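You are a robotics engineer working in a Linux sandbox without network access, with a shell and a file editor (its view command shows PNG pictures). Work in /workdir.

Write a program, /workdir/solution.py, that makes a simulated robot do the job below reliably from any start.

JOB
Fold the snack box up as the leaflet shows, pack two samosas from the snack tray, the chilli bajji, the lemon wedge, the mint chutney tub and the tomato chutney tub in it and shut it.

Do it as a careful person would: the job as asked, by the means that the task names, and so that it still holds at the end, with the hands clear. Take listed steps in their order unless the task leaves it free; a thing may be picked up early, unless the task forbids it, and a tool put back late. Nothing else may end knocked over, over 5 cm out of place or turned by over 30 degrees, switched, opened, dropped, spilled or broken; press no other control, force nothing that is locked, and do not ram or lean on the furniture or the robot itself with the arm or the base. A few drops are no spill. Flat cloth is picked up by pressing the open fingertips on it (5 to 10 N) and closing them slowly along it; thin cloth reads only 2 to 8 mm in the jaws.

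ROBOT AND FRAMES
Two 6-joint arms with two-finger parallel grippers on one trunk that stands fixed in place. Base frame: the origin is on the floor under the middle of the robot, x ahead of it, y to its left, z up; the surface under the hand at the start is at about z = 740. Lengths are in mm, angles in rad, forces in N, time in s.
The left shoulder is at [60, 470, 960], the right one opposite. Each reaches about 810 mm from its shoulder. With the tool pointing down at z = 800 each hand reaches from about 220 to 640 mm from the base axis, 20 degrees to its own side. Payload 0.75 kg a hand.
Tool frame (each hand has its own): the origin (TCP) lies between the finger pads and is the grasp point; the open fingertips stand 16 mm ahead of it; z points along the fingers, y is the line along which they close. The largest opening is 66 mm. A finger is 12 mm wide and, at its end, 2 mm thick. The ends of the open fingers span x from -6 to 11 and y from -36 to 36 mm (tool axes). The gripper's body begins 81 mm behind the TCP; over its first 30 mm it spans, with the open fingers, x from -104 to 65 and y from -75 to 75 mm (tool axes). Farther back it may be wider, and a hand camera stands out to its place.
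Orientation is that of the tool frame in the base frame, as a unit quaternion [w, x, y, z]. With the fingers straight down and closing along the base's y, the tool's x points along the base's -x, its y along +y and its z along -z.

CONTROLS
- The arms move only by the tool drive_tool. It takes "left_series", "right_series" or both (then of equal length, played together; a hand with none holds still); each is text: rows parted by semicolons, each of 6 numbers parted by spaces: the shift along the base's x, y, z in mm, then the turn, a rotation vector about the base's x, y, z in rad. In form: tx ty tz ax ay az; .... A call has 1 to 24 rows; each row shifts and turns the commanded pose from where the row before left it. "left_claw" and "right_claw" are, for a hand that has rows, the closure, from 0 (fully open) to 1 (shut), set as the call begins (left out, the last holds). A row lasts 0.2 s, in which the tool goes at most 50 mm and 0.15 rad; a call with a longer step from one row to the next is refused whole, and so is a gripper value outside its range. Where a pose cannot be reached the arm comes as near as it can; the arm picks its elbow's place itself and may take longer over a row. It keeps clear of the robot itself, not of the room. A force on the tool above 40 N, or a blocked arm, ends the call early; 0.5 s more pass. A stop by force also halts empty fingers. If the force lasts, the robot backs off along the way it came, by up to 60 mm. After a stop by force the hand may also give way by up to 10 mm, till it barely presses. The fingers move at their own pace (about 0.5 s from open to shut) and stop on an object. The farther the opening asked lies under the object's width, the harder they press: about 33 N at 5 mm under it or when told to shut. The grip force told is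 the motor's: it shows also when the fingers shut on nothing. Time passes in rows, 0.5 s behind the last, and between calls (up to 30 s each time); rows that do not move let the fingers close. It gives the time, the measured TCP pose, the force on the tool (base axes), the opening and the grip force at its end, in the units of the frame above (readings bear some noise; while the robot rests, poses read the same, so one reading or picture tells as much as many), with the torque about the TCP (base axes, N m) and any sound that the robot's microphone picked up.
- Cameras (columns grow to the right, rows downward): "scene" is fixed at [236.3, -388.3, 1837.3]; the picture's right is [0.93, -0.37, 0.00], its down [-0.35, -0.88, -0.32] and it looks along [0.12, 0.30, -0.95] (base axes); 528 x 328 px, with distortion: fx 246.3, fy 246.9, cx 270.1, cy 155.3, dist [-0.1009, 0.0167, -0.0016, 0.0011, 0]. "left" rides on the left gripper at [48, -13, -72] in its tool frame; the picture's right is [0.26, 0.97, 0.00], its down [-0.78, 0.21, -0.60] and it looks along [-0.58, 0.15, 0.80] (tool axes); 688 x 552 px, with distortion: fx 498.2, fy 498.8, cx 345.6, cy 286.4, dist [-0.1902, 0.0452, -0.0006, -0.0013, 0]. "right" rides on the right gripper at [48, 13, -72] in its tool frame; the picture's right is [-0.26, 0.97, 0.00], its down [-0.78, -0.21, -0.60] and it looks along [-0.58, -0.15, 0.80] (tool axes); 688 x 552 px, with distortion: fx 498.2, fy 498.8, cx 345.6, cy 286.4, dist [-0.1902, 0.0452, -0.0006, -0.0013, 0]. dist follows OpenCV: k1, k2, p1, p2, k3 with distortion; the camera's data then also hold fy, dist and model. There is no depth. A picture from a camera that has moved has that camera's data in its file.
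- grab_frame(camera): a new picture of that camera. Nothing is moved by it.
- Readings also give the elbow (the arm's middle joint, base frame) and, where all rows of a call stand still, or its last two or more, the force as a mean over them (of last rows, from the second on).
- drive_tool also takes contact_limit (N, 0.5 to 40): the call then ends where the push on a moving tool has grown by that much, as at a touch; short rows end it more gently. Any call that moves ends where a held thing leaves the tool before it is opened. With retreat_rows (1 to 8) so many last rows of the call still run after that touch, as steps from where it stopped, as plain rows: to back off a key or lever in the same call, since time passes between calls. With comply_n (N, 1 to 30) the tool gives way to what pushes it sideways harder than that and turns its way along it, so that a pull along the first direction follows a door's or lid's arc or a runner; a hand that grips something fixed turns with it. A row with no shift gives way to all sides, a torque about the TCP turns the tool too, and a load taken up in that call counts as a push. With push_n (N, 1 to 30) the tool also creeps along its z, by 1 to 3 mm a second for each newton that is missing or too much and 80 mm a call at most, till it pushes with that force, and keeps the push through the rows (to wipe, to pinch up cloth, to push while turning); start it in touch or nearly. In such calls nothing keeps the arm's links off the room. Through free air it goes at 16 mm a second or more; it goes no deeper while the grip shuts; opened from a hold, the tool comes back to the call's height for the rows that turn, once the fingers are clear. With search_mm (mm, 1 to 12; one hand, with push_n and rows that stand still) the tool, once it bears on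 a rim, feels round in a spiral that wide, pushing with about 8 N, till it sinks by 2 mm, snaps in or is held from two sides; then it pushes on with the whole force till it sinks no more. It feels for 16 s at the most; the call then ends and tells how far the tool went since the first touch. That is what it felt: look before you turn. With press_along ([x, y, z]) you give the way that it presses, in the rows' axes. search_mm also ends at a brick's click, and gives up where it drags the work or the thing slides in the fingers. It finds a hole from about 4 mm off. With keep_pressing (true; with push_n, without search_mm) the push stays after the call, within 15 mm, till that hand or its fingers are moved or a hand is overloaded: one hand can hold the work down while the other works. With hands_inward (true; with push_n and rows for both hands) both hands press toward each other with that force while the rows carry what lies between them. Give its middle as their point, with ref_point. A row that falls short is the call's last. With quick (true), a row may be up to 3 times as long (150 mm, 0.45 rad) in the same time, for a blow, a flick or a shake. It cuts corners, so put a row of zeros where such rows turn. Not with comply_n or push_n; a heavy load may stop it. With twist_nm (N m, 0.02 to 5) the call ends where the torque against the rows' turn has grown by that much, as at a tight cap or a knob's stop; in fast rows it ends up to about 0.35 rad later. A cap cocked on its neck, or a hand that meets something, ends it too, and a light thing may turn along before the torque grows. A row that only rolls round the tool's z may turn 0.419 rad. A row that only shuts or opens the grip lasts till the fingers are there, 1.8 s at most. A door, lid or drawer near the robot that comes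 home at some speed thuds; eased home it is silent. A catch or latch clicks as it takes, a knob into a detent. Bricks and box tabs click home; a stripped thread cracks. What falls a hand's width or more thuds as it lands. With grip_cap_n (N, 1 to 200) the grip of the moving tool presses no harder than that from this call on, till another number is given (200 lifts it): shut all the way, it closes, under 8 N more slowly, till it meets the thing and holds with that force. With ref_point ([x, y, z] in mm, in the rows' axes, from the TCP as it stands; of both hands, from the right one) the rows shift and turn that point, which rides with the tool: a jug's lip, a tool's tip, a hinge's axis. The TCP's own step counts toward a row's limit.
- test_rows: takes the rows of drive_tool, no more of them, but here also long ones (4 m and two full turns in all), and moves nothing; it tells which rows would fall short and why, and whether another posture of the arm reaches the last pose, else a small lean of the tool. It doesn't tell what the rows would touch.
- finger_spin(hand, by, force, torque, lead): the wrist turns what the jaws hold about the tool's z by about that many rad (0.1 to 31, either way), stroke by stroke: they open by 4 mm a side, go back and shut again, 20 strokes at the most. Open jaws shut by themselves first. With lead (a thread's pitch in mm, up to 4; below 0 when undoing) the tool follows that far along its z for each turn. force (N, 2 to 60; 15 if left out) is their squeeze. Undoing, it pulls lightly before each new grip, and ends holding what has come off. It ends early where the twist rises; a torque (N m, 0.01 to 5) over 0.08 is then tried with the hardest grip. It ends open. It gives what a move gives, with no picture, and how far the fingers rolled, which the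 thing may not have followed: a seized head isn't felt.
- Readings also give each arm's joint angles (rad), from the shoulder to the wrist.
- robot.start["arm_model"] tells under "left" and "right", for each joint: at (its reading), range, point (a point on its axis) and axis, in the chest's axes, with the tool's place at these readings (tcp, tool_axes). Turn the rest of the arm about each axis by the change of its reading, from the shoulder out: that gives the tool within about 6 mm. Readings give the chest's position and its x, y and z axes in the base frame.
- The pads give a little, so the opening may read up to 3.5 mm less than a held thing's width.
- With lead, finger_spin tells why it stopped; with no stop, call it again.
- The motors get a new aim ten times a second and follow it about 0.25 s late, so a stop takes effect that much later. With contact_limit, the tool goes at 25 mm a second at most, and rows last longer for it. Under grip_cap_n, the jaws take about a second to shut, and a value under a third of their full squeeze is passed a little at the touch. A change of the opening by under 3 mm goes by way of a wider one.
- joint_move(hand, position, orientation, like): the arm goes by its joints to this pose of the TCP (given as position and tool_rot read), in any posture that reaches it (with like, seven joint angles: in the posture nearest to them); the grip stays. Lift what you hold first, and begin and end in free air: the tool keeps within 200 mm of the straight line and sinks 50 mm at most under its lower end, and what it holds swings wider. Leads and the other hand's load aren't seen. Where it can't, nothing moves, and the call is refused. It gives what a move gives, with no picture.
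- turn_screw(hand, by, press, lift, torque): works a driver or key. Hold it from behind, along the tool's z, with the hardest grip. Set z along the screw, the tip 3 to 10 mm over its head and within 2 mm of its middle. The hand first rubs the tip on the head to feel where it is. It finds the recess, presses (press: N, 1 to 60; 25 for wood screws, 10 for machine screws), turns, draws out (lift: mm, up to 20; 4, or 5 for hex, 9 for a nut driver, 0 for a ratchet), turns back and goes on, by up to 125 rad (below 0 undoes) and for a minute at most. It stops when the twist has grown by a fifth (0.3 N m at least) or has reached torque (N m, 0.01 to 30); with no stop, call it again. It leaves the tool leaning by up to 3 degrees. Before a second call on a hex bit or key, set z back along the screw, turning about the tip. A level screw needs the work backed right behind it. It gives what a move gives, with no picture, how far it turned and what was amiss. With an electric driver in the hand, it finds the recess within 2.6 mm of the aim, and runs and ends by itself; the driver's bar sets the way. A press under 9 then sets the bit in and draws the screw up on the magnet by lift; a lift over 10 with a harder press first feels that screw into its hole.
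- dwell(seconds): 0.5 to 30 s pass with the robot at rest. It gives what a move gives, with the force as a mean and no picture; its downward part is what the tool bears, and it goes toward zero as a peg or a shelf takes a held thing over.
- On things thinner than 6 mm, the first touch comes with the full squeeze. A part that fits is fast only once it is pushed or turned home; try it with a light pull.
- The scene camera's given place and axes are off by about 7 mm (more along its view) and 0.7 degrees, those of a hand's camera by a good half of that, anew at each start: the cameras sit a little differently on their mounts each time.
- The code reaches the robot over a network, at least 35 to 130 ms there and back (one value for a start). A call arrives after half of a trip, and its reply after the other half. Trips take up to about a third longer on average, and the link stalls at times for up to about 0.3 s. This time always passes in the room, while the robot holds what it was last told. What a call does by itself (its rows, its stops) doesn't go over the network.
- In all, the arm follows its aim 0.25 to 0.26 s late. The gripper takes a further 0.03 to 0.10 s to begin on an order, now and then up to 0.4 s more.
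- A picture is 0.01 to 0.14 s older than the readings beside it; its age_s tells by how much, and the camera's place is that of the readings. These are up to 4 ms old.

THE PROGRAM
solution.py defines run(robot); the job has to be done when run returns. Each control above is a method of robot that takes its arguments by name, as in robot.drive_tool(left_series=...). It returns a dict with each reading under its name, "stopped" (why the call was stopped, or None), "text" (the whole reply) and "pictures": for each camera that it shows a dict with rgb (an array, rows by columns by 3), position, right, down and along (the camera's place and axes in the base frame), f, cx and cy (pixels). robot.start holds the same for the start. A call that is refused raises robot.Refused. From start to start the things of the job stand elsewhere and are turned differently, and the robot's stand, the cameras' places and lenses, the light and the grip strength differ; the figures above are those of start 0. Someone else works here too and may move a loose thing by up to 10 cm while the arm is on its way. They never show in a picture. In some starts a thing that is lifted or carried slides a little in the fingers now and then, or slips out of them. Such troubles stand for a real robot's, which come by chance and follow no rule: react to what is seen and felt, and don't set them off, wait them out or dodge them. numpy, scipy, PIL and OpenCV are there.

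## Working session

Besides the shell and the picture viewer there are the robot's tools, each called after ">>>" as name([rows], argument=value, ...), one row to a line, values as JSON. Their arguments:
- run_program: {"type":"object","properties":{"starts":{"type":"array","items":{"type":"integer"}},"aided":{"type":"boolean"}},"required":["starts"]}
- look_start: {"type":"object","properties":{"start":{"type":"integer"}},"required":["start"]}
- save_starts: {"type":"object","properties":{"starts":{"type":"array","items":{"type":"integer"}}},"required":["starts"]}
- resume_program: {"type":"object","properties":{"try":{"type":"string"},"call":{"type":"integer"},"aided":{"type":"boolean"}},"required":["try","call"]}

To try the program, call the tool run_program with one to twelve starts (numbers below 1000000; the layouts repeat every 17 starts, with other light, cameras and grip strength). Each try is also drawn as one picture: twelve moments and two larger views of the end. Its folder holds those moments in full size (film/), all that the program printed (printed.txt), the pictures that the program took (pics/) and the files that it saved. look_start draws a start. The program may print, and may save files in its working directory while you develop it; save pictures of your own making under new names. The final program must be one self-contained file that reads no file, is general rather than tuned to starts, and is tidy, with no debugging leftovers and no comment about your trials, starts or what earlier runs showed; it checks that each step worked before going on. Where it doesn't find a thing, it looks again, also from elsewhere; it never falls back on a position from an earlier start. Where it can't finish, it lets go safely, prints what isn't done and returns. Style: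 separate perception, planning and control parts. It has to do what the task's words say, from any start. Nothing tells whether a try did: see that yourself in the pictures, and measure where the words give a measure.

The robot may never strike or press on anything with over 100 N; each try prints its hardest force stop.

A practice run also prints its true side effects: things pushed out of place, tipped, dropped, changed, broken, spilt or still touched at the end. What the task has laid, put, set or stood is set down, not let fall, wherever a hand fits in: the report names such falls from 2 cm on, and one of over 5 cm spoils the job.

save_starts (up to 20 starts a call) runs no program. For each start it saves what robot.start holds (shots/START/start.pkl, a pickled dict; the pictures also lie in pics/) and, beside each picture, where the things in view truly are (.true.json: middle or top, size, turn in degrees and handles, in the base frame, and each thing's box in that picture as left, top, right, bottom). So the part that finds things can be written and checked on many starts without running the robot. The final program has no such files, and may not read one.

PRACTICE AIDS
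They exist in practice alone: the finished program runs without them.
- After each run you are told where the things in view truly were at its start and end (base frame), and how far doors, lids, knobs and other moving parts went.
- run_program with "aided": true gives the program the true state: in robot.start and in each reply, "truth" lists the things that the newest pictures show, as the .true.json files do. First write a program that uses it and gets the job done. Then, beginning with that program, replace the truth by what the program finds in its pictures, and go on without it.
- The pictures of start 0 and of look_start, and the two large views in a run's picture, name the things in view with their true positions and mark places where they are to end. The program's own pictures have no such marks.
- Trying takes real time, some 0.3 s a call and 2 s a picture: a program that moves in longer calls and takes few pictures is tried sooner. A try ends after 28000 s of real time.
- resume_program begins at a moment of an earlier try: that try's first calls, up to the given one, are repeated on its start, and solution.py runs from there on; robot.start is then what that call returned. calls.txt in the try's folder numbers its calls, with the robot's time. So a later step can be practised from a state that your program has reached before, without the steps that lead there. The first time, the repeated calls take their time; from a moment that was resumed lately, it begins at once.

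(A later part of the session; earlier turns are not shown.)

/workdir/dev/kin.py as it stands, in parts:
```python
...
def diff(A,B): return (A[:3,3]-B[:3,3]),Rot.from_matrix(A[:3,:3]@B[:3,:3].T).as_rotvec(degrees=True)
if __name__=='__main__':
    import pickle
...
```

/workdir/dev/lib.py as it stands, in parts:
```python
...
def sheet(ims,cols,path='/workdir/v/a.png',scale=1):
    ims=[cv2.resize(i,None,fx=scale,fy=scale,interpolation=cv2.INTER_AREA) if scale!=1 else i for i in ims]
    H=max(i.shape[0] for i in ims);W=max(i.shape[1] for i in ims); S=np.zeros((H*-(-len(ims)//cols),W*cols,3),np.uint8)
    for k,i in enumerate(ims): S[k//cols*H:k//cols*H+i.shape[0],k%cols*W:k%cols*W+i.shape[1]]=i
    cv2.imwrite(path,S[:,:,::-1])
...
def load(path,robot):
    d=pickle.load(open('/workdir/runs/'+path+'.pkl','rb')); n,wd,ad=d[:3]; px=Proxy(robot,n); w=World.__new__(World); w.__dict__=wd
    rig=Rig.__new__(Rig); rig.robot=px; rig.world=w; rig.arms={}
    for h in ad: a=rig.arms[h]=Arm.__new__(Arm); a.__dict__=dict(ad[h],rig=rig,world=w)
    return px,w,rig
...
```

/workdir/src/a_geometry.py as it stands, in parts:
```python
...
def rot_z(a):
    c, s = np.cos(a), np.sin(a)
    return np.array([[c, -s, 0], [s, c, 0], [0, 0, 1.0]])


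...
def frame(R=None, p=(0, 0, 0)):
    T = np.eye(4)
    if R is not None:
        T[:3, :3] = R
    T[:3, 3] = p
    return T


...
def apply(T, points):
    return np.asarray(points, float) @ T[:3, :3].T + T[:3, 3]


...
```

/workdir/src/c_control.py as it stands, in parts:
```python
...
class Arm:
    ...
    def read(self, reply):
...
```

```bash
cd /workdir/runs; for n in 013 018 020 022 024 025 026 027; do echo "#### $n"; tail -n +2 ${n}_start8/solution.py; done
```

```text
#### 013
def run(robot):
    px=Proxy(robot); w,A=calibrate(px); dump('cal',px,w,A); L,R=A['left'],A['right']; B=w.box()
    H=B@at([55,20,CARD+3],leaning(-170,35,0)); fly(L,frame(H[:3,:3],H[:3,3]+[0,0,50]),claw=66); H2=frame(H[:3,:3],H[:3,3]+[0,0,15]); L.follow([H2]); where(px,L,'pre'); L.settle(H2)
    L.follow([H,H],30,push=[(0,0,0),(0,0,-10)]); where(px,L,'hold')
    Rt=tool_axes([.45,-.15,-1],[0,1,0]); off=vec(3.5,33,16); P=lambda y,z:B@at([-40,y,z],Rt,off); Fb=lambda *f:B[:3,:3]@vec(*f)
    fly(R,P(155,70),claw=66); R.follow([P(153,15)]); where(px,R,'pre',off); R.settle(P(153,15)); snap(px,R,'s0',True); B=w.box(); R.follow([P(151,10)]); where(px,R,'pre',off); R.learn()
    R.follow([P(150,1)],25); where(px,R,'down',off); dump('down',px,w,A)
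    R.follow([P(145,2.5),P(145,2.5)],20,push=[(0,0,0),Fb(0,-5,0)]); where(px,R,'in',off); snap(px,R,'s1')
    for k,ph in enumerate([5,10,20,30,45]):
        c,s=np.cos(rad(ph)),np.sin(rad(ph))
        R.follow([P(96.6+48.3*c,2.5+48.3*s)],20,push=Fb(0,-5*c,-4*s)); where(px,R,'lift',off); snap(px,R,'s%d'%(k+2))
    for k,y in enumerate([110,97,85,75]):
        R.follow([P(y,30)],20); where(px,R,'push',off); px.log(px.state()); snap(px,R,'t%d'%k)
        R.follow([P(140,30)],40); px.log(px.state()); snap(px,R,'u%d'%k)
    px.dwell(seconds=10); snap(px,R,'u9'); where(px,L,'hold')
#### 018
def run(robot):
    px,w,A=load('013_start8/cal',robot); L,R=A['left'],A['right']; B=w.box()
    Rh=tool_axes([-.7,-.2,-1],[0,1,.15]); H=B@at([25,-112,CARD+3],Rh); px.log(np.degrees(w.readings_for('left',H)))
    fly(L,frame(H[:3,:3],H[:3,3]+[0,0,50]),claw=0); H2=frame(H[:3,:3],H[:3,3]+[0,0,15]); L.follow([H2]); L.learn()
    L.follow([H,H],30,push=[(0,0,0),(0,0,-24)]); where(px,L,'hold')
    off=vec(3.5,33,16); Fb=lambda *f:B[:3,:3]@vec(*f); N=5; r=241.5
    def P(y,z,a=0): return B@at([0,y,z],rot(-EX*(0-a*.8))@tool_axes([.2,-.12,-1],[0,1,0]),off)
    arc=lambda a:P(-96.6+r*np.cos(a),1+r*np.sin(a),a); F=lambda a:Fb(0,-N*np.cos(a)-1*np.sin(a),-N*np.sin(a)+1*np.cos(a))
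    fly(R,P(155,70),claw=66); R.follow([P(153,15)]); R.learn(); snap(px,R,'s0',True); B=w.box()
    R.follow([P(150,10),P(148,.5)],25); where(px,R,'down',off)
    R.follow([P(144,0),P(144,0)],20,push=[(0,0,0),Fb(0,-N,-2)]); where(px,R,'in',off); dump('in',px,w,A)
    a0=0
    for k,top in enumerate([5,10,20,30,40,30,20,10,3]):
        ph=rad(np.linspace(a0,top,4)); a0=top; R.follow([arc(a) for a in ph],30,push=[F(a) for a in ph]); where(px,R,'lift%d'%top,off); snap(px,L,'s%d'%(k+1))
        if R.lag()@Fb(0,1,0)>15: break
    T=R.pose(); R.follow([T],30); R.follow([P(158,apply(inverse(B)@T,off)[2]),P(165,60)],30); snap(px,L,'u0'); snap(px,R,'u1')
    L.follow([H2,frame(H[:3,:3],H[:3,3]+[0,0,70])],40); snap(px,L,'u2'); px.dwell(seconds=20); snap(px,L,'u3'); dump('far',px,w,A)
#### 020
def fork(C,W,s,lead,lean,flip):
    "C: crease frame (x axis, y out, z normal; origin mid-thickness). returns pose, opening"
    z=-vec(0,np.cos(lead),np.sin(lead)); n=vec(0,-np.sin(lead),np.cos(lead))
    w=max((W-s)*(np.sin(lead)-0.098*np.cos(lead))+CARD*np.cos(lead),CARD)
    R=rot(n*lean)@tool_axes(z,n*flip)
    return C@at(vec(0,s,CARD/2)-n*w/2,R),w
def crease(F,name,along):
    p=PANELS[name]; return F[name]@frame(np.array([p.axis,p.out,EZ]).T,p.pivot+p.axis*along)
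def run(robot):
    px,w,rig=load('018_start8/in',robot); L,R=rig.arms['left'],rig.arms['right']; B=w.box()
    off=vec(3.5,33,16); Fb=lambda *f:B[:3,:3]@vec(*f); N=9; r=241.5
    def P(y,z,a=0,x=0): return B@at([x,y,z],rot(EX*a)@tool_axes([.2,-.12,-1],[0,1,0]),off)
    arc=lambda a:P(-96.6+r*np.cos(a),1+r*np.sin(a),0); F=lambda a:Fb(0,-N*np.cos(a)-2*np.sin(a),-N*np.sin(a)+2*np.cos(a))
    R.follow([P(144,0)],20,push=Fb(0,-N,-2)); a0=0
    for k,top in enumerate([20,37]):
        ph=rad(np.linspace(a0,top,6)); a0=top; R.follow([arc(a) for a in ph],40,push=[F(a) for a in ph]); where(px,R,'lift%d'%top,off); snap(px,L,'s%d'%(k+1))
    ph=rad(np.linspace(a0,a0-16,4)); R.follow([arc(a) for a in ph],40,push=[F(a)*k for a,k in zip(ph,[1,.8,.6,.3])]); a=ph[-1]; snap(px,L,'t0')
    R.follow([P(-96.6+(r+25)*np.cos(a),(r+25)*np.sin(a))],30); snap(px,L,'t1'); dump('up',px,rig)
    th=rad(px.truth['snack box left side']['now'])
    base=B@turned_about(PANELS['side-'].pivot,EX*th); C=crease(panel_frames(base,{}),'side+',0)
    lead=rad(25); T,op=fork(C,48.3,8,lead,rad(15),-1); px.log(op,w.readings_for('right',T),R.q,T[:3,:3])
    R.follow([up(R.target(),70),back(T,70)],100,claw=op+20); R.learn(); R.follow([T],50); where(px,R,'in'); snap(px,R,'f0'); R.grip(op-1); snap(px,R,'f1'); dump('fork',px,rig)
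#### 022
def run(robot):
    px,w,rig=load('020_start8/up',robot); L,R=rig.arms['left'],rig.arms['right']; B=w.box()
    Fb=lambda *f:B[:3,:3]@vec(*f); X=-45; psi=rad(15)
    def C(tilt,bend=0): return crease(panel_frames(B@turned_about(PANELS['side-'].pivot,EX*rad(tilt)),{'side+':rad(bend)}),'side+',X)
    T,op=fork(C(25),48.3,8,rad(20),psi,-1); off=vec(3.5,33,16)
    def S(tilt,under,depth,lean,psi):
        p=apply(C(tilt),[0,48.3-under,-CARD/2-depth]); return at(p,fork(C(0),48,8,rad(90-lean),rad(psi),-1)[0][:3,:3],off)
    A=up(S(0,-6,0,19,0),2.5)
    R.follow([up(R.target(),20),up(A,50)],120,claw=66); R.learn(); R.follow([A],50); R.learn(); where(px,R,'out',off); snap(px,R,'a0')
    R.follow([up(S(0,3.5,0,22,0),1.5)],30,push=Fb(0,-2,0)); where(px,R,'under',off); snap(px,R,'a1')
    R.follow([S(8,6,6,29,0),S(20,15,8,42,5),S(30,25,5,45,15),S(36,28,3,45,15)],60,push=[Fb(0,-2,1),Fb(0,-2,2),Fb(0,-2,2),Fb(0,-2,2)]); where(px,R,'top',off); snap(px,R,'a2')
    R.follow([fork(C(25),48.3,8,rad(20),psi,-1,66)[0]],50,push=Fb(0,-.4,.8)); snap(px,R,'a3')
    R.follow([fork(C(25),48.3,8,rad(20),psi,-1,40)[0]],50,push=Fb(0,-.4,.8),claw=40)
    R.follow([T],50,push=Fb(0,-.4,.8),claw=op-1); where(px,R,'fork'); snap(px,R,'a4')
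    L.follow([L.target()],50); L.follow([up(L.target(),60)],80); fly(L,frame(leaning(0,0),[330,330,950])); snap(px,R,'a5'); dump('fork',px,rig)
    G=lambda tilt,a,o=None:fork(C(tilt,a-tilt),48.3,8,rad(20),psi,-1,o)[0]; dn=vec(0,0,-4)
    R.follow([G(15,35),G(7,48),G(0,60)],50,push=[dn*.3,dn*.6,dn]); where(px,R,'60'); snap(px,R,'b0')
    a0=60
    for k,a in enumerate([80,98,112]):
        R.follow([G(0,b) for b in np.linspace(a0,a,5)],40,push=dn); where(px,R,'at%d'%a); snap(px,R,'b%d'%(k+1))
        R.follow([G(0,b) for b in np.linspace(a,a-20,4)],40,push=dn*.5); a0=a-20
        R.grip(op+20); snap(px,R,'c%d'%(k+1)); 
        if k<2: R.grip(op-1)
    R.follow([back(R.target(),80)],80); px.dwell(seconds=30); snap(px,R,'d'); dump('near',px,rig)
#### 024
def run(robot):
    job,px,w=jload('022_start8/fork',robot); L,R=job.arms['left'],job.arms['right']; B=w.box()
    job.offset=B@inverse(frame(rot_z(rad(87)),(422,31,740)))
    bite=Bite('side+',-45,rad(20),rad(15),-1); w.assume('side-',rad(15),rad(2))
    def G(tilt,a,dx=0):
        base=shifted(B,dx*EX)@turned_about(PANELS['side-'].pivot,EX*rad(tilt)); return bite.holding(job.frames(base,**{'side+':rad(a-tilt)}))
    dn=vec(0,0,-3); R.follow([G(15,35),G(7,50,-10),G(2,62,-25),G(0,70,-40)],60,push=[dn*.3,dn*.6,dn,dn])
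    w.x[0]-=40; w.loosen('box',[3,3,.02]); w.assume('side+',rad(69),rad(2))
    job.look_at(L,apply(w.box(),[30,0,0]),rad(-90)); jdump('f70',job)
    poses,forces=job.push_path(bite,rad(70),rad(150))
    job.hold(L,[(60,-30),(75,-50)],np.vstack([hand_cloud(T,66) for T in poses[::3]]+[hand_cloud(R.target(),20)]))
    for k,end in enumerate([120,145,145,160]):
        poses,forces=job.push_path(bite,rad(70 if k==0 else 60),rad(end))
        if k==0: R.follow([poses[0]],70,push=forces[0],claw=66)
        R.follow(poses,25,push=forces); where(px,R,'end'); snap(px,R,'p%d'%k)
        if k==2: px.dwell(seconds=20)
        poses,forces=job.push_path(bite,rad(end),rad(55)); R.follow(poses,25,push=[f*u for f,u in zip(forces,np.linspace(1,0,len(forces)))],claw=66); snap(px,R,'q%d'%k)
    R.follow([up(R.target(),60)],80); w.assume('side+',rad(90),rad(6)); job.let_go(L); job.park(L); job.look_at(R,apply(w.box(),[0,40,0]),rad(90)); jdump('near',job)
#### 025
def run(robot):
    job,px,w=jload('024_start8/near',robot); L,R=job.arms['left'],job.arms['right']
    for n in('front ear+','back ear+'): w.assume(n,rad(-6),rad(2))
    job.park(R)
    arm,bite=job.choose_push('side-',[L,R],[45,-45],rad(130)); px.log(arm.hand,bite.__dict__); H=job.arms[OTHER[arm.hand]]; a0=w.angle('side-')
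    poses,forces=job.push_path(bite,a0,rad(132),a0); out=job.push_path(bite,a0,rad(132),a0,6)[0][0]
    sg=np.sign(bite.along*PANELS['side-'].axis[0])
    job.hold(H,[(-sg*30,0),(-sg*45,10),(-sg*60,20)],np.vstack([hand_cloud(T,66) for T in poses[::3]]))
    job.travel(arm,up(out,35),66); arm.follow([out],50); where(px,arm,'in'); snap(px,arm,'a0'); kept=a0
    for k,(end,dw) in enumerate([(132,0),(132,0),(132,0),(132,5),(132,15),(132,30),(132,60)]):
        poses,forces=job.push_path(bite,a0 if k==0 else rad(55),rad(end),kept); kept=rad(70)
        arm.follow(poses,30,push=forces); px.log(px.last['t']); where(px,arm,'end'); snap(px,arm,'p%d'%k)
        while dw>0: px.dwell(seconds=min(dw,30)); dw-=30
        poses,forces=job.push_path(bite,rad(end),rad(55),kept); arm.follow(poses,40,push=[f*u for f,u in zip(forces,np.linspace(1,0,len(forces)))],claw=66); px.log(px.last['t']); snap(px,arm,'q%d'%k)
    arm.follow([up(arm.target(),60)],80); w.assume('side-',rad(83),rad(6)); w.loosen('box',[2,2,.01]); job.let_go(H); job.park(R); job.look_at(L,apply(w.box(),[0,0,0]),rad(-90)); jdump('far',job)
#### 026
def run(robot):
    job,px,w=jload('025_start8/far',robot); L,R=job.arms['left'],job.arms['right']; D=rad(145)
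    ears=['front ear+','front ear-']; bites=[job.choose_twist(L,e,D) for e in ears]
    job.hold(R,[(-40,0),(-65,0)],np.vstack([hand_cloud(T,24) for b in bites for T in job.twist_path(b,0,D)]))
    for b in bites:
        job.twist(L,b,D); job.look(L)
    job.look_at(L,apply(w.box(),[110,0,20]),rad(-90),200); jdump('ears',job)
#### 027
def run(robot):
    job,px,w=jload('026_start8/ears',robot); L,R=job.arms['left'],job.arms['right']
    job.let_go(R)
    bite=job.choose_roll(); poses,forces=job.roll_path(bite,ROLL); B=w.box()[:3,:3]; px.log(bite.flip,bite.slant)
    job.travel(L,shifted(poses[0],B@[25,0,30]),OPEN); job.look(L); poses,forces=job.roll_path(bite,ROLL)
    L.follow([shifted(poses[0],B@[20,0,2])]); L.learn()
    job.take_wall(R,'side+',[0,20],hand_cloud(poses[0],OPEN)); T=R.target()
    R.follow([shifted(T,20*EZ)],50); snap(px,L,'a0')
    L.follow([shifted(poses[0],1*EZ)],40); snap(px,L,'a1'); where(px,L,'under')
    R.follow([shifted(T,3*EZ)],50); job.leave_wall(R); snap(px,L,'a2')
    job.hold(R,[(-55,0),(-75,0)],np.vstack([hand_cloud(T,OPEN) for T in poses]),25); snap(px,L,'a3'); jdump('under',job)
    R.follow([R.target()],push=B@[4,0,-25])
    for k in range(1,len(poses)):
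        L.follow([poses[k]],40,push=forces[k]); where(px,L,str(ROLL[k][:3])); snap(px,L,'b%d'%k)
    px.dwell(seconds=5); jdump('rolled',job)
    p,f=job.roll_path(bite,[(91,91,15,0,9,0,4),(90,70,15,0,9,0,2),(80,53,15,0,9,0,1),(50,53,15,0,9,0,0)]); L.follow(p,50,push=f); L.follow([shifted(p[-1],30*EZ)]); snap(px,L,'c'); jdump('loose',job)
```

```bash
cd /workdir/runs; for n in 029 030 032 033 034 035 036 037; do echo "#### $n"; tail -n +2 ${n}_start8/solution.py; done
```

```text
#### 029
def run(robot):
    job,px,w=jload('027_start8/under',robot); L,R=job.arms['left'],job.arms['right']
    bite=Bite('inner',0,0,0,-1); poses,forces=job.roll_path(bite,ROLL); B=w.box(); Rb=B[:3,:3]
    for k in range(1,len(poses)):
        L.follow([poses[k]],40,push=forces[k])
        if k>4: where(px,L,str(ROLL[k][:3])); snap(px,L,'a%d'%k)
    px.dwell(seconds=5)
    p,f=job.roll_path(bite,[(87,88,20,0,10,0,3),(80,65,20,0,10,0,2),(60,55,20,0,10,0,0)]); L.follow(p,50,push=f); L.follow([shifted(p[-1],30*EZ)]); snap(px,L,'c'); jdump('loose',job)
    Rt=min((Rb@oriented(-EZ,f*EX) for f in (1,-1)),key=lambda M:np.linalg.norm(rotvec(M@L.pose()[:3,:3].T)))
    P=lambda xin,z,op: placed(apply(B,[xin+op/2,0,z]),Rt)
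    L.follow([P(135,110,42),P(135,76,42)],80,claw=42); L.learn()
    steps=[(84,72,42,-1,-1),(63,58,42,0,-3),(61,44,42,3,-6),(64,33,42,4,-7),(71,25,42,4,-6),(74,23,30,4,-6),(80,19,22,4,-5),(86,16,14,3,-4),(88.2,15,10,1,-4)]
    for k,(x,z,op,fx,fz) in enumerate(steps):
        L.follow([P(x,z,op)],40,push=Rb@[fx,0,fz],claw=op if op>10 else 0); where(px,L,str((x,z,op))); snap(px,L,'b%d'%k)
    px.log(list(px.last)); px.dwell(seconds=3); L.follow([L.target()],claw=30); L.follow([shifted(L.target(),70*EZ)],80); snap(px,L,'d'); jdump('front',job)
#### 030
def run(robot):
    job,px,w=jload('029_start8/loose',robot); L,R=job.arms['left'],job.arms['right']
    B=w.box(); Rb=B[:3,:3]; R.follow([R.target()],push=[0,0,-22])
    f=min((1,-1),key=lambda f:np.linalg.norm(rotvec(Rb@oriented(-EZ,f*EX)@L.pose()[:3,:3].T)))
    def P(x,z,op,b): return B@placed(vec(x,0,z),rot_y(-rad(b))@oriented(-EZ,f*EX),TIP-[0,f*op/2,0])
    L.follow([P(135,110,52,0),P(135,78,52,0)],80,claw=52); L.learn()
    steps=[(84,76,52,0,-1,-1),(57,62,52,0,0,-3),(54,50,52,0,2,-6),(55,38,52,0,2,-12),(61,27,46,0,3,-9),(67,20,36,6,3,-5),(74,15,28,10,3,-1),(82,14,20,12,2,3),(86.5,14,15,12,0,3),(86.5,14,14,12,0,0),(86.5,12,14,12,0,-10)]
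    for k,(x,z,op,b,fx,fz) in enumerate(steps):
        L.follow([P(x,z,op,b)],40,push=Rb@[fx,0,fz],claw=op if op>14 else 0); where(px,L,str((x,z,op)),TIP-[0,f*L.opening/2,0]); snap(px,L,'b%d'%k)
        if k==6: jdump('ride',job)
    px.dwell(seconds=3); L.follow([L.target()],claw=30); L.follow([shifted(L.target(),70*EZ)],80); snap(px,L,'d'); jdump('front',job)
#### 032
def run(robot):
    job,px,w=jload('031_start8/front',robot); L,R=job.arms['left'],job.arms['right']
    B=w.box(); Rb=B[:3,:3]; f=1
    f=max((1,-1),key=lambda f:job.plan.room('left',[B@placed(vec(90,0,14),oriented(-EZ,f*EX))],30))
    def P(x,z,op,b=0): return B@placed(vec(x,0,z),rot_y(-rad(b))@oriented(-EZ,f*EX),TIP-[0,f*op/2,0])
    job.travel(L,P(76,70,36),36); snap(px,L,'a'); L.follow([P(78,15,36)],60); L.learn(); R.follow([R.target()],push=Rb@[-5,0,-25]); jdump('in',job)
    for F in (0,3,6,9,12,15,18):
        L.follow([P(87,15,36)],30,push=Rb@[F,0,-F*.4]); where(px,L,'F%d'%F,TIP-[0,f*18,0]); snap(px,L,'b%d'%F)
    px.dwell(seconds=2); snap(px,L,'c'); L.follow([P(80,15,36)],30); snap(px,L,'d'); L.follow([P(78,70,36)],60); px.dwell(seconds=10); snap(px,L,'e'); jdump('front',job)
#### 033
def run(robot):
    job,px,w=jload('032_start8/front',robot); L,R=job.arms['left'],job.arms['right']
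    B=w.box(); Rb=B[:3,:3]; R.follow([R.target()],push=[0,0,-15])
    f=max((1,-1),key=lambda f:job.plan.room('left',[B@placed(vec(90,0,52),oriented(-EZ,f*EY))],0,job.plan.other_arm('left')))
    P=lambda x,z: B@placed(vec(x,0,z),oriented(-EZ,f*EY))
    job.travel(L,P(89,66),0); L.settle(P(89,66)); snap(px,L,'a')
    for F in (5,10,15,20,26):
        L.follow([P(89,50)],30,push=-F*EZ); where(px,L,'F%d'%F); snap(px,L,'b%d'%F); px.log([(k,v) for k,v in px.last.items() if 'sound' in k])
    px.dwell(seconds=5); snap(px,L,'b99'); job.let_go(L); snap(px,L,'c'); px.dwell(seconds=20); job.look_at(L,apply(B,[80,0,20]),rad(90),200); jdump('front',job)
#### 034
def run(robot):
    job,px,w=jload('033_start8/front',robot); L,R=job.arms['left'],job.arms['right']; D=rad(145)
    for n in ('front','top','inner'): w.assume(n,rad(90),rad(1))
    for n in ('side+','side-','front ear+','front ear-'): w.assume(n,rad(90),rad(1))
    job.let_go(R)
    ears=['back ear+','back ear-']; bites=[job.choose_twist(R,e,D) for e in ears]
    job.look_at(R,apply(w.box(),[-110,0,20]),rad(90),250)
    job.hold(L,[(45,-40),(55,-55),(45,40)],np.vstack([hand_cloud(T,24) for b in bites for T in job.twist_path(b,0,D)]))
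    for b in bites:
        job.twist(R,b,D); job.look(R)
    job.look_at(R,apply(w.box(),[-300,0,0]),rad(90),250); jdump('bears',job)
#### 035
RAISE=[(3,0,0,35,12,0,0),(17,14,3,22,12,.5,2),(36,12,3,16,12,.5,1.5),(60,10,2,16,14,0,1),(90,9,2,25,16,0,1),(93,13,3,25,16,0,2)]
def run(robot):
    job,px,w=jload('034_start8/bears',robot); L,R=job.arms['left'],job.arms['right']
    job.let_go(L); B=w.box(); Rb=B[:3,:3]
    def path(bite,steps):
        P,F=[],[]
        for b,l,f,lean,ov,grab,force in steps:
            fr=job.frames(back=rad(b),lid=rad(l),flap=rad(f)); P.append(bite.pushing(fr,rad(90-b-l-f-lean),ov)); F.append(bite.crease(fr)[:3,:3]@[0,-grab,force])
        return P,F
    steps=[np.array(a)*(1-u)+np.array(b)*u for a,b in zip(RAISE,RAISE[1:]) for u in (0,.5)]+[RAISE[-1]]
    al=20*PANELS['flap'].axis[1]
    bite=max((Bite('flap',al,0.,s,f) for s in rad([0,15,-15]) for f in (1,-1)),key=lambda b:min(25,job.plan.room('right',path(b,steps)[0],OPEN))/(1+b.slant**2))
    P,F=path(bite,steps); px.log(bite.slant,bite.flip,job.plan.room('right',P,OPEN))
    job.travel(R,shifted(P[0],Rb@[-25,0,30]),OPEN); job.look(R); P,F=path(bite,steps)
    R.follow([shifted(P[0],Rb@[-20,0,2])]); R.learn()
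    avoid=np.vstack([hand_cloud(T,OPEN) for T in P]+[box_cloud({k:v for k,v in job.frames(back=rad(93),lid=rad(13)).items() if 'lid' in lineage(k)})])
    a=PANELS['side+'].axis[0]
    cand=[Bite('side+',x*a,0.,s,f,20) for x in (-40,-25,-10) for s in rad([0,20,-20,35,-35]) for f in (1,-1)]
    sc=lambda b:min(job.plan.room('left',[drawn_back(b.pinching(job.frames()),45),b.pinching(job.frames())],10,avoid),20)-.2*b.along*a-5*abs(b.slant)
    hb=max(cand,key=sc); px.log(hb.along*a,hb.slant,hb.flip,sc(hb)); T=hb.pinching(job.frames())
    job.travel(L,drawn_back(T,45),30); L.follow([T],70); L.grip(0)
    L.follow([shifted(T,35*EZ)],50); snap(px,R,'a0'); snap(px,L,'a1')
    R.follow([shifted(P[0],1*EZ)],40); snap(px,R,'a2'); where(px,R,'under')
    L.follow([shifted(T,3*EZ),T],50,push=[np.zeros(3),-15*EZ]); snap(px,R,'a3'); jdump('under',job)
    for k in range(2,len(P),2):
        R.follow(P[k-1:k+1],80,push=F[k-1:k+1]); where(px,R,str(steps[k][:3])); snap(px,R,'b%d'%k)
    px.dwell(seconds=7); jdump('raised',job)
    p,f=path(bite,[(80,5,1,0,12,0,0),(62,0,0,0,12,0,0),(45,0,0,0,12,0,0)]); R.follow(p,80,push=f); snap(px,R,'c'); R.follow([shifted(p[-1],Rb@[-25,0,45])]); snap(px,R,'d')
    w.assume('back',rad(52),rad(5)); w.assume('lid',0,rad(2)); job.look(R); jdump('float',job)
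#### 036
def run(robot):
    job,px,w=jload('035_start8/float',robot); L,R=job.arms['left'],job.arms['right']
    w.assume('back',rad(40),rad(3)); w.assume('lid',rad(4),rad(1.5)); w.loosen('box',[4,4,.01])
    job.look_at(R,apply(job.frames()['lid'],[-270,0,0]),rad(90),200)
    for wing in ('wing+','wing-'):
        p=PANELS[wing]; cand=[]
        for sl,fl in product((55,65),(1,-1)):
            b=Bite(wing,(-296-p.pivot[0])*p.axis[0],0.,rad(sl)*p.axis[0],fl,27)
            if (inverse(job.frames()['lid'])@b.pinching(job.frames()))[0,2]<0: b.slant*=-1
            P=job.twist_path(b,0,rad(160)); cand.append((job.plan.room('right',[drawn_back(P[0],35)]+P,0),sl,b))
        px.log([(round(c[0]),c[1],c[2].flip,c[2].slant) for c in cand]); b=max(cand,key=lambda c:min(c[0],20)-.1*c[1])[2]
        P=job.twist_path(b,0,rad(20)); job.travel(R,drawn_back(P[0],35),30); R.follow(P[:1],70); snap(px,R,wing+'0'); R.grip(0); a0=0
        for a in (20,40,70,110,140,155,165):
            R.follow(job.twist_path(b,rad(a0),rad(a)),120); a0=a; where(px,R,str(a)); snap(px,R,wing+'%03d'%a)
        px.dwell(seconds=7); R.follow(job.twist_path(b,rad(a0),rad(90)),120); R.grip(24); R.follow([drawn_back(R.target(),35)],90); snap(px,R,wing+'z'); w.assume(wing,rad(88),rad(6)); jdump(wing,job)
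#### 037
def run(robot):
    job,px,w=jload('036_start8/wing-',robot); L,R=job.arms['left'],job.arms['right']
    w.assume('back',rad(39),rad(3)); w.assume('lid',rad(1),rad(1.5)); w.assume('flap',0,rad(3)); w.loosen('box',[4,4,.02])
    job.look_at(R,apply(job.frames()['lid'],[-270,0,0]),rad(90),200)
    cand=[]; D=rad(98)
    for al,sl,fl in product((0,40),(0,20,-20,40,-40,55,-55),(1,-1)):
        b=Bite('flap',al,0.,rad(sl),fl,17)
        P=job.twist_path(b,0,D); cand.append((job.plan.room('right',[drawn_back(P[0],35)]+P,0,job.plan.other_arm('right')),sl,b))
    px.log([(round(c[0]),c[2].along,c[1],c[2].flip) for c in cand if c[0]>-50]); b=max(cand,key=lambda c:min(c[0],20)-.1*abs(c[1]))[2]
    P=job.twist_path(b,0,rad(20)); job.travel(R,drawn_back(P[0],35),30); R.follow(P[:1],70); snap(px,R,'f0'); R.grip(0); a0=0
    for a in (20,60,98):
        R.follow(job.twist_path(b,rad(a0),rad(a)),120); a0=a; where(px,R,str(a)); snap(px,R,'f%03d'%a)
    px.dwell(seconds=2); R.follow(job.twist_path(b,rad(a0),rad(52)),120); R.grip(24); R.follow([drawn_back(R.target(),35)],90); snap(px,R,'fz'); w.assume('flap',rad(50),rad(6))
    job.leave_wall(L); w.loosen('box',[4,4,.02]); w.loosen('back',.05); job.look_at(L,apply(w.box(),[-30,0,20]),rad(-90),260); jdump('flap',job)
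```

View /workdir/start0/pics/000_scene.png

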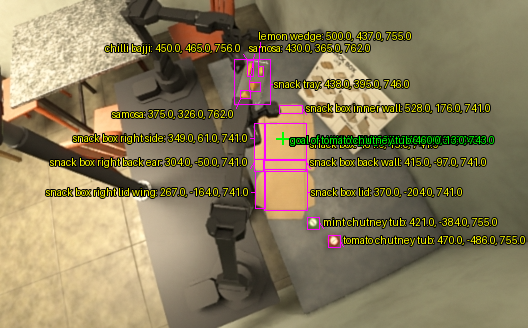

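```bash
cd /workdir; ls shots/0 shots/0/pics; python3 -c "
import json
d=json.load(open('shots/0/pics/'+[f for f in __import__('os').listdir('shots/0/pics') if 'scene' in f and 'true' in f][0]))
t=d['things'] if isinstance(d,dict) else d
for k in t:
    if not k['name'].startswith('snack box '): print(k)
print([k for k in d if k!='things'] if isinstance(d,dict) else '')
"; cat dev/top.py; cat dev/w1.py; cat runs/040_start8/printed.txt | tail -20; ls runs/040_start8
```

```text
shots/0:
pics
start.pkl

shots/0/pics:
000_left.json
000_left.png
000_left.true.json
000_right.json
000_right.png
000_right.true.json
000_scene.json
000_scene.png
000_scene.true.json
{'name': 'snack box', 'centre': [461.0, 15.0, 741.0], 'size': [193.0, 193.0, 3.0], 'yaw': 158.0, 'tilt': 0, 'foot_top_z': [740.0, 743.0], 'box': [264, 123, 306, 160]}
{'name': 'samosa', 'centre': [375.0, 326.0, 762.0], 'size': [57.0, 52.0, 37.0], 'yaw': -34.0, 'tilt': 0, 'foot_top_z': [744.0, 781.0], 'box': [240, 90, 250, 98]}
{'name': 'samosa', 'centre': [430.0, 365.0, 762.0], 'size': [57.0, 52.0, 37.0], 'yaw': 26.0, 'tilt': 0, 'foot_top_z': [744.0, 781.0], 'box': [249, 82, 260, 91]}
{'name': 'chilli bajji', 'centre': [450.0, 465.0, 756.0], 'size': [88.0, 28.0, 25.0], 'yaw': 56.0, 'tilt': 0, 'foot_top_z': [744.0, 769.0], 'box': [247, 60, 253, 76]}
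{'name': 'lemon wedge', 'centre': [500.0, 437.0, 755.0], 'size': [56.0, 23.0, 23.0], 'yaw': 66.0, 'tilt': 0, 'foot_top_z': [744.0, 767.0], 'box': [258, 66, 263, 76]}
{'name': 'mint chutney tub', 'centre': [421.0, -384.0, 755.0], 'size': [50.0, 50.0, 31.0], 'yaw': 104.0, 'tilt': 0, 'foot_top_z': [740.0, 771.0], 'box': [307, 217, 319, 229]}
{'name': 'tomato chutney tub', 'centre': [470.0, -486.0, 755.0], 'size': [50.0, 50.0, 31.0], 'yaw': 14.0, 'tilt': 0, 'foot_top_z': [740.0, 771.0], 'box': [328, 235, 340, 247]}
{'name': 'snack tray', 'centre': [438.0, 395.0, 746.0], 'size': [140.0, 270.0, 12.0], 'yaw': -34.0, 'tilt': 0, 'foot_top_z': [740.0, 752.0], 'box': [234, 59, 270, 104]}
['time_s']
exec(open('/workdir/dev/lib.py').read())
ims=[];c=4.5
for k in range(17):
    st=pickle.load(open('/workdir/shots/%d/start.pkl'%k,'rb')); p=st['pictures']['scene']; L=Lens(p); C=given_camera_pose(p)
    Y,X=np.meshgrid(np.arange(720,-720,-c),np.arange(960,60,-c)); uv=L.pixels(apply(inverse(C),np.stack([X,Y,0*X+742],-1))).astype(np.float32)
    im=cv2.remap((255*(p['rgb']/255.)**.7).astype(np.uint8),uv[...,0],uv[...,1],cv2.INTER_LINEAR); px=lambda x,y:(int((720-y)/c),int((960-x)/c))
    for x in(185,400,600): cv2.line(im,px(x,720),px(x,-720),(255,255,0),1)
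    cv2.line(im,px(60,0),px(960,0),(255,255,0),1)
    things={}
    for f in glob.glob('/workdir/shots/%d/**/*.true.json'%k,recursive=True)+glob.glob('/workdir/pics/*start%d_*.true.json'%k):
        t=json.load(open(f)); t=t['things'] if isinstance(t,dict) else t
        for a in t: things[a['name']]=a
    for n,a in things.items():
        if 'tub' in n: cv2.circle(im,px(*a['centre'][:2]),6,(255,0,255),1)
    cv2.putText(im,str(k),(3,15),0,.6,(0,255,255),2); ims.append(im)
sheet(ims,4)
exec(open('/workdir/dev/exp.py').read()); os.chdir('/tmp')
job,px,w=jload('033_start8/front',Dry())
for n in CREASES: w.assume(n,rad({'back':53,'lid':0,'flap':0,'wing+':0,'wing-':0}.get(n,90)),.01)
dense=lambda o:np.c_[(lambda g:g[inside_polygon(g,o)])(np.mgrid[-370:200:3,-150:150:3].reshape(2,-1).T.astype(float))]
D={n:np.c_[dense(PANELS[n].outline),np.full(len(dense(PANELS[n].outline)),CARD/2)] for n in ('lid','flap','wing+','wing-')}
def clear(b,ang,others):
    F=job.frames(**{b.name:rad(ang)}); T=b.pinching(F); pts=np.vstack([apply(F[n],D[n]) for n in others]); f,r=hand_distances(T,3,pts); return f.min()-1.45,r.min()-1.45
for wing in ('wing+',):
    p=PANELS[wing]; s=-np.sign(p.axis[0]); print(p.pivot,p.axis)
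    for ang in (140,150):
      res=[]
      for X,gap,sl,fl in product((-285,-292,-298,-303),(18,22,26,30,33),(50,60,70,80,90),(1,-1)):
        b=Bite(wing,(X-p.pivot[0])*p.axis[0],0,0,fl,gap)
        for sg in (1,-1):
            b.slant=sg*rad(sl)
            if (inverse(job.frames()['lid'])@b.pinching(job.frames()))[0,2]>0: break
        res.append((*np.round(clear(b,ang,['lid','flap']),1),X,gap,sl*sg,fl))
      for g in (18,22,26,30,33): print(ang,sorted([r for r in res if r[3]==g],key=lambda r:-min(r[:2]))[:2])
a0.jpg
a1.jpg
a2.jpg
a3.jpg
a4.jpg
a4b.jpg
a5.jpg
a6.jpg
a7.jpg
a8.jpg
a9.jpg
b.jpg
c0.jpg
c1.jpg
c2.jpg
c3.jpg
c4.jpg
c5.jpg
calls.txt
d0.jpg
d1.jpg
d2.jpg
d3.jpg
d4.jpg
d5.jpg
d6.jpg
d7.jpg
dbg.txt
film
film.png
over.pkl
pics
pressed.pkl
printed.txt
solution.py
tucked.pkl
```

```bash
cd /workdir; cat > dev/lay.py <<'E'
exec(open('/workdir/dev/lib.py').read())
def things(k):
    out={}
    for cam in ('left','right','scene'):
        t=json.load(open('/workdir/shots/%d/pics/000_%s.true.json'%(k,cam)))['things']; seen=[]
        for a in t:
            n=a['name']; n=n+'2' if n in seen else n; seen.append(n); out[n]=a
    return out
if __name__=='__main__':
  ims=[];c=4.2
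  for k in range(17):
    im=np.full((200,340,3),255,np.uint8); px=lambda x,y:(int((700-y)/c),int((950-x)/c)); t=things(k)
    poly=lambda P,col,th=1:cv2.polylines(im,[np.array([px(*p[:2]) for p in P])],True,col,th,cv2.LINE_AA)
    b=t['snack box']; B=frame(rot_z(rad(b['yaw']-90)),(*b['centre'][:2],740))
    for p in PANELS.values(): poly(apply(B,np.c_[p.outline,0*p.outline[:,0]]),(160,110,50))
    for n,a in t.items():
        if n.startswith('snack box') or 'size' not in a: continue
        s=np.array(a['size'][:2])/2; R=rot_z(rad(a.get('yaw',0)))[:2,:2]
        poly((np.array([(1,1),(1,-1),(-1,-1),(-1,1)])*s)@R.T+a['centre'][:2],(0,0,255) if 'tub' in n else (255,0,0) if 'tray' in n else (0,150,0))
    for x in(185,400,600): cv2.line(im,px(x,720),px(x,-720),(200,200,200),1)
    for y in(-300,0,300): cv2.line(im,px(60,y),px(960,y),(200,200,200),1)
    cv2.putText(im,str(k),(3,15),0,.6,(0,0,0),2); ims.append(im)
    print(k,[(n[:6],a['centre'][:2],a.get('yaw')) for n,a in t.items() if not n.startswith('snack box ') and ('tray' in n or 'tub' in n or 'leaf' in n)])
  sheet(ims,4)
E
python3 dev/lay.py
```

```text
0 [('mint c', [421.0, -384.0], 104.0), ('tomato', [470.0, -486.0], 14.0), ('snack ', [438.0, 395.0], -34.0)]
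1 [('mint c', [467.0, -361.0], 55.0), ('tomato', [414.0, -472.0], 47.0), ('snack ', [415.0, 479.0], 118.0)]
2 [('mint c', [380.0, -489.0], -46.0), ('tomato', [504.0, -466.0], -18.0)]
3 [('mint c', [241.0, -328.0], 162.0), ('tomato', [362.0, -452.0], -133.0), ('snack ', [344.0, 352.0], -159.0)]
4 [('mint c', [533.0, -470.0], -131.0), ('tomato', [537.0, -384.0], -121.0)]
5 [('mint c', [377.0, -496.0], -133.0), ('tomato', [276.0, -292.0], 101.0), ('snack ', [552.0, 388.0], 27.0)]
6 [('mint c', [263.0, -388.0], -67.0), ('tomato', [377.0, -389.0], -102.0), ('snack ', [421.0, 369.0], -100.0)]
7 [('mint c', [627.0, -444.0], 63.0), ('tomato', [336.0, -577.0], -10.0), ('snack ', [462.0, 322.0], -28.0)]
8 [('mint c', [642.0, -427.0], 151.0), ('tomato', [315.0, -388.0], 179.0)]
9 [('mint c', [549.0, -372.0], -14.0), ('tomato', [376.0, -478.0], -30.0), ('snack ', [380.0, 337.0], 172.0)]
10 [('mint c', [360.0, -512.0], -71.0), ('tomato', [368.0, -385.0], 74.0)]
11 [('mint c', [418.0, -469.0], 57.0), ('tomato', [658.0, -376.0], -22.0), ('snack ', [472.0, 407.0], 45.0)]
12 [('mint c', [535.0, -433.0], -118.0), ('tomato', [483.0, -553.0], -14.0)]
13 [('mint c', [566.0, -440.0], -9.0), ('tomato', [422.0, -486.0], 140.0)]
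14 [('mint c', [395.0, -500.0], -27.0), ('tomato', [587.0, -502.0], -36.0)]
15 [('mint c', [353.0, -388.0], 40.0), ('tomato', [548.0, -442.0], -22.0), ('snack ', [466.0, 402.0], 102.0)]
16 [('mint c', [327.0, -348.0], -151.0), ('tomato', [338.0, -503.0], 9.0), ('snack ', [541.0, 404.0], -150.0)]
```

View /workdir/v/a.png

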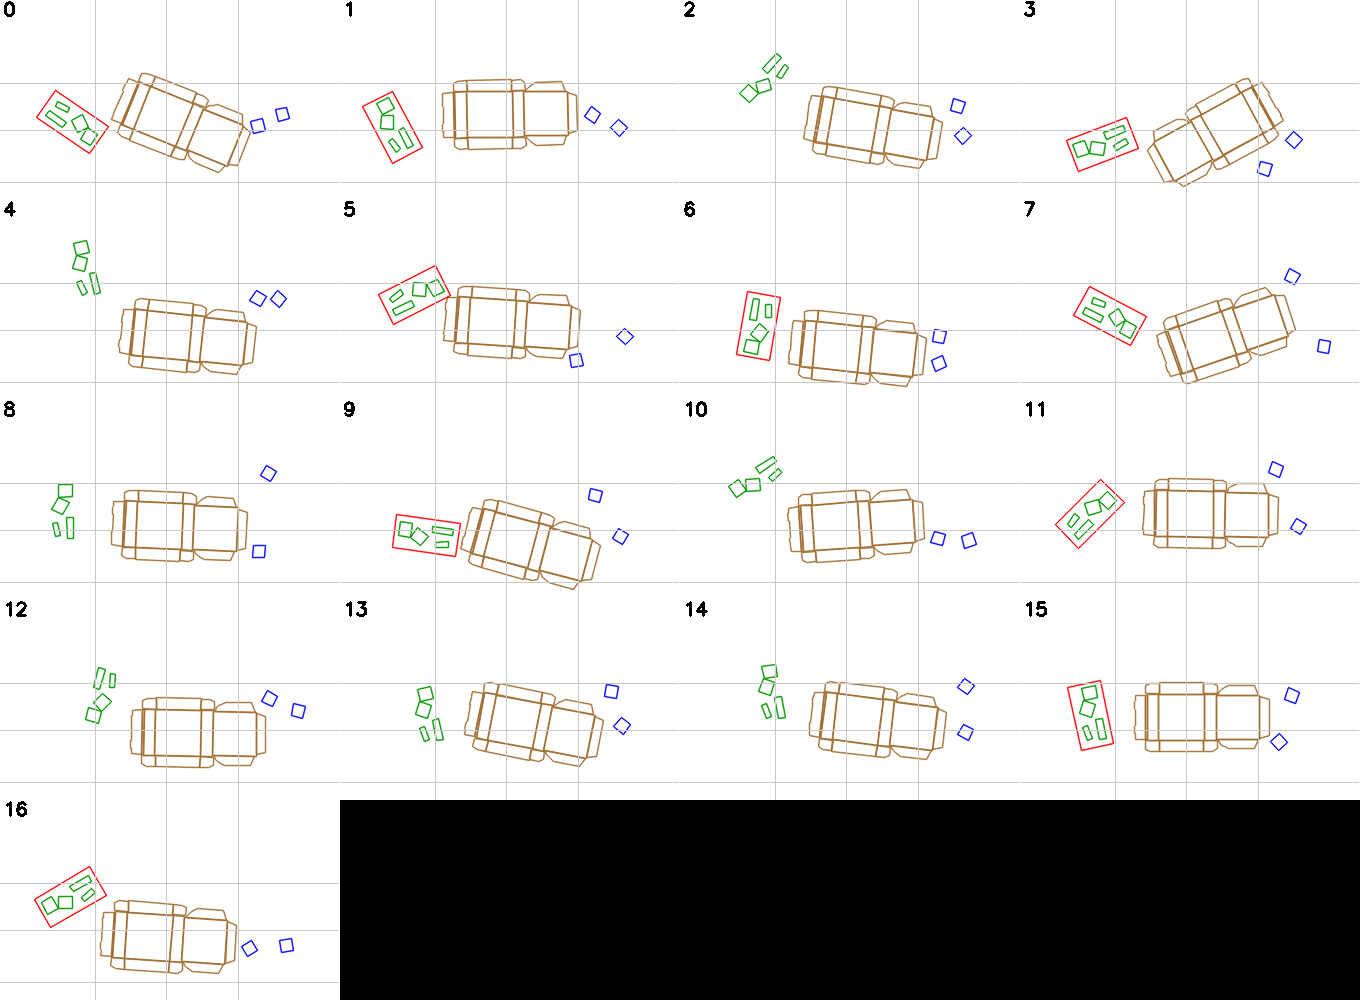

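```bash
cd /workdir; grep -rn -A22 "def calibrate" dev/*.py runs/01[0-3]*/solution.py | cut -c1-260 | head -60; for r in 013 025 036 040; do ls -l --time-style=full-iso runs/${r}_start8/{solution.py,dbg.txt,film.png} | awk '{print $7,$9}'; tail -2 runs/${r}_start8/calls.txt | cut -c1-100; done; ls runs/040_start8/pics | head -5; du -sh runs; df -h . | tail -1; free -g
```

```text
06:22:36.568425047 runs/013_start8/dbg.txt
00:00:00.000000000 runs/013_start8/film.png
06:19:43.053788740 runs/013_start8/solution.py
59 103.4 s dwell
60 103.5 s grab_frame
07:20:01.263454908 runs/025_start8/dbg.txt
00:00:00.000000000 runs/025_start8/film.png
07:13:14.165062013 runs/025_start8/solution.py
127 366.5 s drive_tool
128 366.6 s grab_frame
08:43:00.093750926 runs/036_start8/dbg.txt
00:00:00.000000000 runs/036_start8/film.png
08:38:57.457130518 runs/036_start8/solution.py
402 883.5 s drive_tool
403 883.6 s grab_frame
13:25:01.175721057 runs/040_start8/dbg.txt
00:00:00.000000000 runs/040_start8/film.png
13:03:54.594360798 runs/040_start8/solution.py
486 1084.4 s dwell
487 1084.5 s grab_frame
476_left.json
476_left.png
484_right.json
484_right.png
486_right.json
90M	runs
/dev/vda        252G  1.5G   80G   2% /
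               total        used        free      shared  buff/cache   available
Mem:               3           0           3           0           0           3
Swap:              0           0           0
```

```bash
cd /workdir; grep -rln "960" dev runs/*/solution.py; cat dev/c1.py dev/c2.py | cut -c1-300; cat runs/012*/solution.py | cut -c1-300 | head -40; python3 -c "
import json;print(json.load(open('runs/040_start8/pics/476_left.json')))"
```

```text
dev/top.py
dev/lay.py
dev/kin.py
import sys,pickle; sys.path.insert(0,'dev')
from kin import *
np.set_printoptions(precision=2,suppress=True,linewidth=200)
def tau(h,r):
    q=joints(r,h); T,P,A=chain(h,q); F=np.array(r[h+'_contact_force']); M=np.array(r[h+'_ft_torque'])
    return np.array([A[j]@(np.cross((T[:3,3]-P[j])/1000,F)+M) for j in range(6)])
for s,n in((1,21),(9,13)):
  L=pickle.load(open(f'runs/004_start{s}/log.pkl','rb'))[:n]; prev=None;E=[];U=[]
  for e in L:
    h=e['h'];r=e['r'];q=joints(r,h);qc=ik(h,e['cmd'],q); q=ik(h,pose(r,h),q)
    if prev is not None and s==1: print(np.degrees(qc-prev).round(0),np.degrees(q-qc),tau(h,r))
    prev=qc;E.append(q-qc);U.append(tau(h,r))
  E=np.array(E);U=np.array(U)
  for j in range(6): c=np.polyfit(E[:,j],U[:,j],1); print(j,c,np.std(np.polyval(c,E[:,j])-U[:,j]).round(3))
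import sys,pickle,numpy as np
np.set_printoptions(precision=2,suppress=True,linewidth=200,sign=' ',floatmode='fixed')
L=pickle.load(open(sys.argv[1],'rb'))
for e in L:
    if len(sys.argv)>2 and e['tag'] in('step','dwell'): continue
    print('%5s %5.1f'%(e['tag'],e['t']),*[np.degrees(e['q'][h]-e['qc'][h]) for h in('left','right')], 'SHORT' if 'short' in e['text'] else '')
exec(open('/workdir/dev/exp.py').read())
def run(robot):
    px=Proxy(robot); w=World(px.start['pictures']['scene']); rng=np.random.default_rng(1); D=[]; aim={}; A={h:Arm(px,w,h) for h in HANDS}
    def rec(tag,r,path=None):
        for h,a in A.items():
            a.read(r); D.append(dict(tag=tag,h=h,aim=aim[h].copy(),q=a.q.copy(),raw=np.delete(r[h+'_joint angles'],2),F=a.force.copy(),T=np.array(r[h+'_ft_torque']),t=r['t'],path=path and path[h],p=r[h+'_position'],rot=r[h+'_tool_rot']))
        pickle.dump(D,open('id.pkl','wb'))
    for h in HANDS:
        s=SIDE[h]; T=frame(leaning(0,0),[330,-420*s,1000]); x,y,z,ww=Rotation.from_matrix(T[:3,:3]).as_quat()
        r=px.joint_move(hand=h,position=list(map(float,T[:3,3])),orientation=[float(v) for v in (ww,x,y,z)]); aim[h]=joints_for(h,T)
    rec('jm',r)
    def go(q1,tag,n):
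        kw={};path={}
        for h in HANDS:
            qs=[aim[h]+(q1-aim[h])*u for u in np.linspace(0,1,n+1)]; path[h]=qs
            kw[h+'_series']=';'.join(' '.join('%.6f'%v for v in np.concatenate(step_between(forward(h,p),forward(h,q)))) for p,q in zip(qs,qs[1:])); aim[h]=q1.copy()
        rec(tag,px.drive_tool(**kw),path)
    for p,R in (([330,-420,1000],leaning(0,0)),([450,-350,900],leaning(20,10)),([550,-300,900],leaning(20,15,30)),([590,-300,900],leaning(25,40,0)),([420,-230,900],leaning(50,25,-40)),([330,-400,900],leaning(10,5,20))):
        q0=joints_for('right',frame(R,p)); go(q0,'fly',20); rec('dwell',px.dwell(seconds=2))
        for k in range(14):
            go(q0+rad([2,3,3,3,3,3])*rng.uniform(-1,1,6),'step',(2,5,8)[k%3])
            if k%4==0: rec('dwell',px.dwell(seconds=1 if k%8 else 5))
exec(open('/workdir/dev/exp.py').read())
def run(robot):
    px=Proxy(robot); w=World(px.start['pictures']['scene']); rng=np.random.default_rng(1); D=[]; aim={}; A={h:Arm(px,w,h) for h in HANDS}
    def rec(tag,r,path=None):
        for h,a in A.items():
            a.read(r); D.append(dict(tag=tag,h=h,aim=aim[h].copy(),q=a.q.copy(),raw=np.delete(r[h+'_joint angles'],2),F=a.force.copy(),T=np.array(r[h+'_ft_torque']),t=r['t'],path=path and path[h],p=r[h+'_position'],rot=r[h+'_tool_rot']))
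        pickle.dump(D,open('id.pkl','wb'))
    for h in HANDS:
        s=SIDE[h]; T=frame(leaning(0,0),[330,-420*s,1000]); x,y,z,ww=Rotation.from_matrix(T[:3,:3]).as_quat()
        r=px.joint_move(hand=h,position=list(map(float,T[:3,3])),orientation=[float(v) for v in (ww,x,y,z)]); aim[h]=joints_for(h,T)
    rec('jm',r)
    def go(q1,tag,n):
        kw={};path={}
        for h in HANDS:
            qs=[aim[h]+(q1-aim[h])*u for u in np.linspace(0,1,n+1)]; path[h]=qs
            kw[h+'_series']=';'.join(' '.join('%.6f'%v for v in np.concatenate(step_between(forward(h,p),forward(h,q)))) for p,q in zip(qs,qs[1:])); aim[h]=q1.copy()
        rec(tag,px.drive_tool(**kw),path)
    for p,R in (([330,-420,1000],leaning(0,0)),([450,-350,900],leaning(20,10)),([550,-300,900],leaning(20,15,30)),([590,-300,900],leaning(25,40,0)),([420,-230,900],leaning(50,25,-40)),([330,-400,900],leaning(10,5,20))):
{'position': [366.5, 141.0, 1014.1], 'right': [0.9992, -0.0131, 0.0372], 'down': [-0.0339, -0.7668, 0.6409], 'along': [0.0201, -0.6417, -0.7667], 'f': 498.2, 'cx': 345.6, 'cy': 286.4, 'fy': 498.8, 'dist': [-0.1902, 0.0452, -0.0006, -0.0013, 0], 'model': 'radial', 'age_s': 0.11}
```

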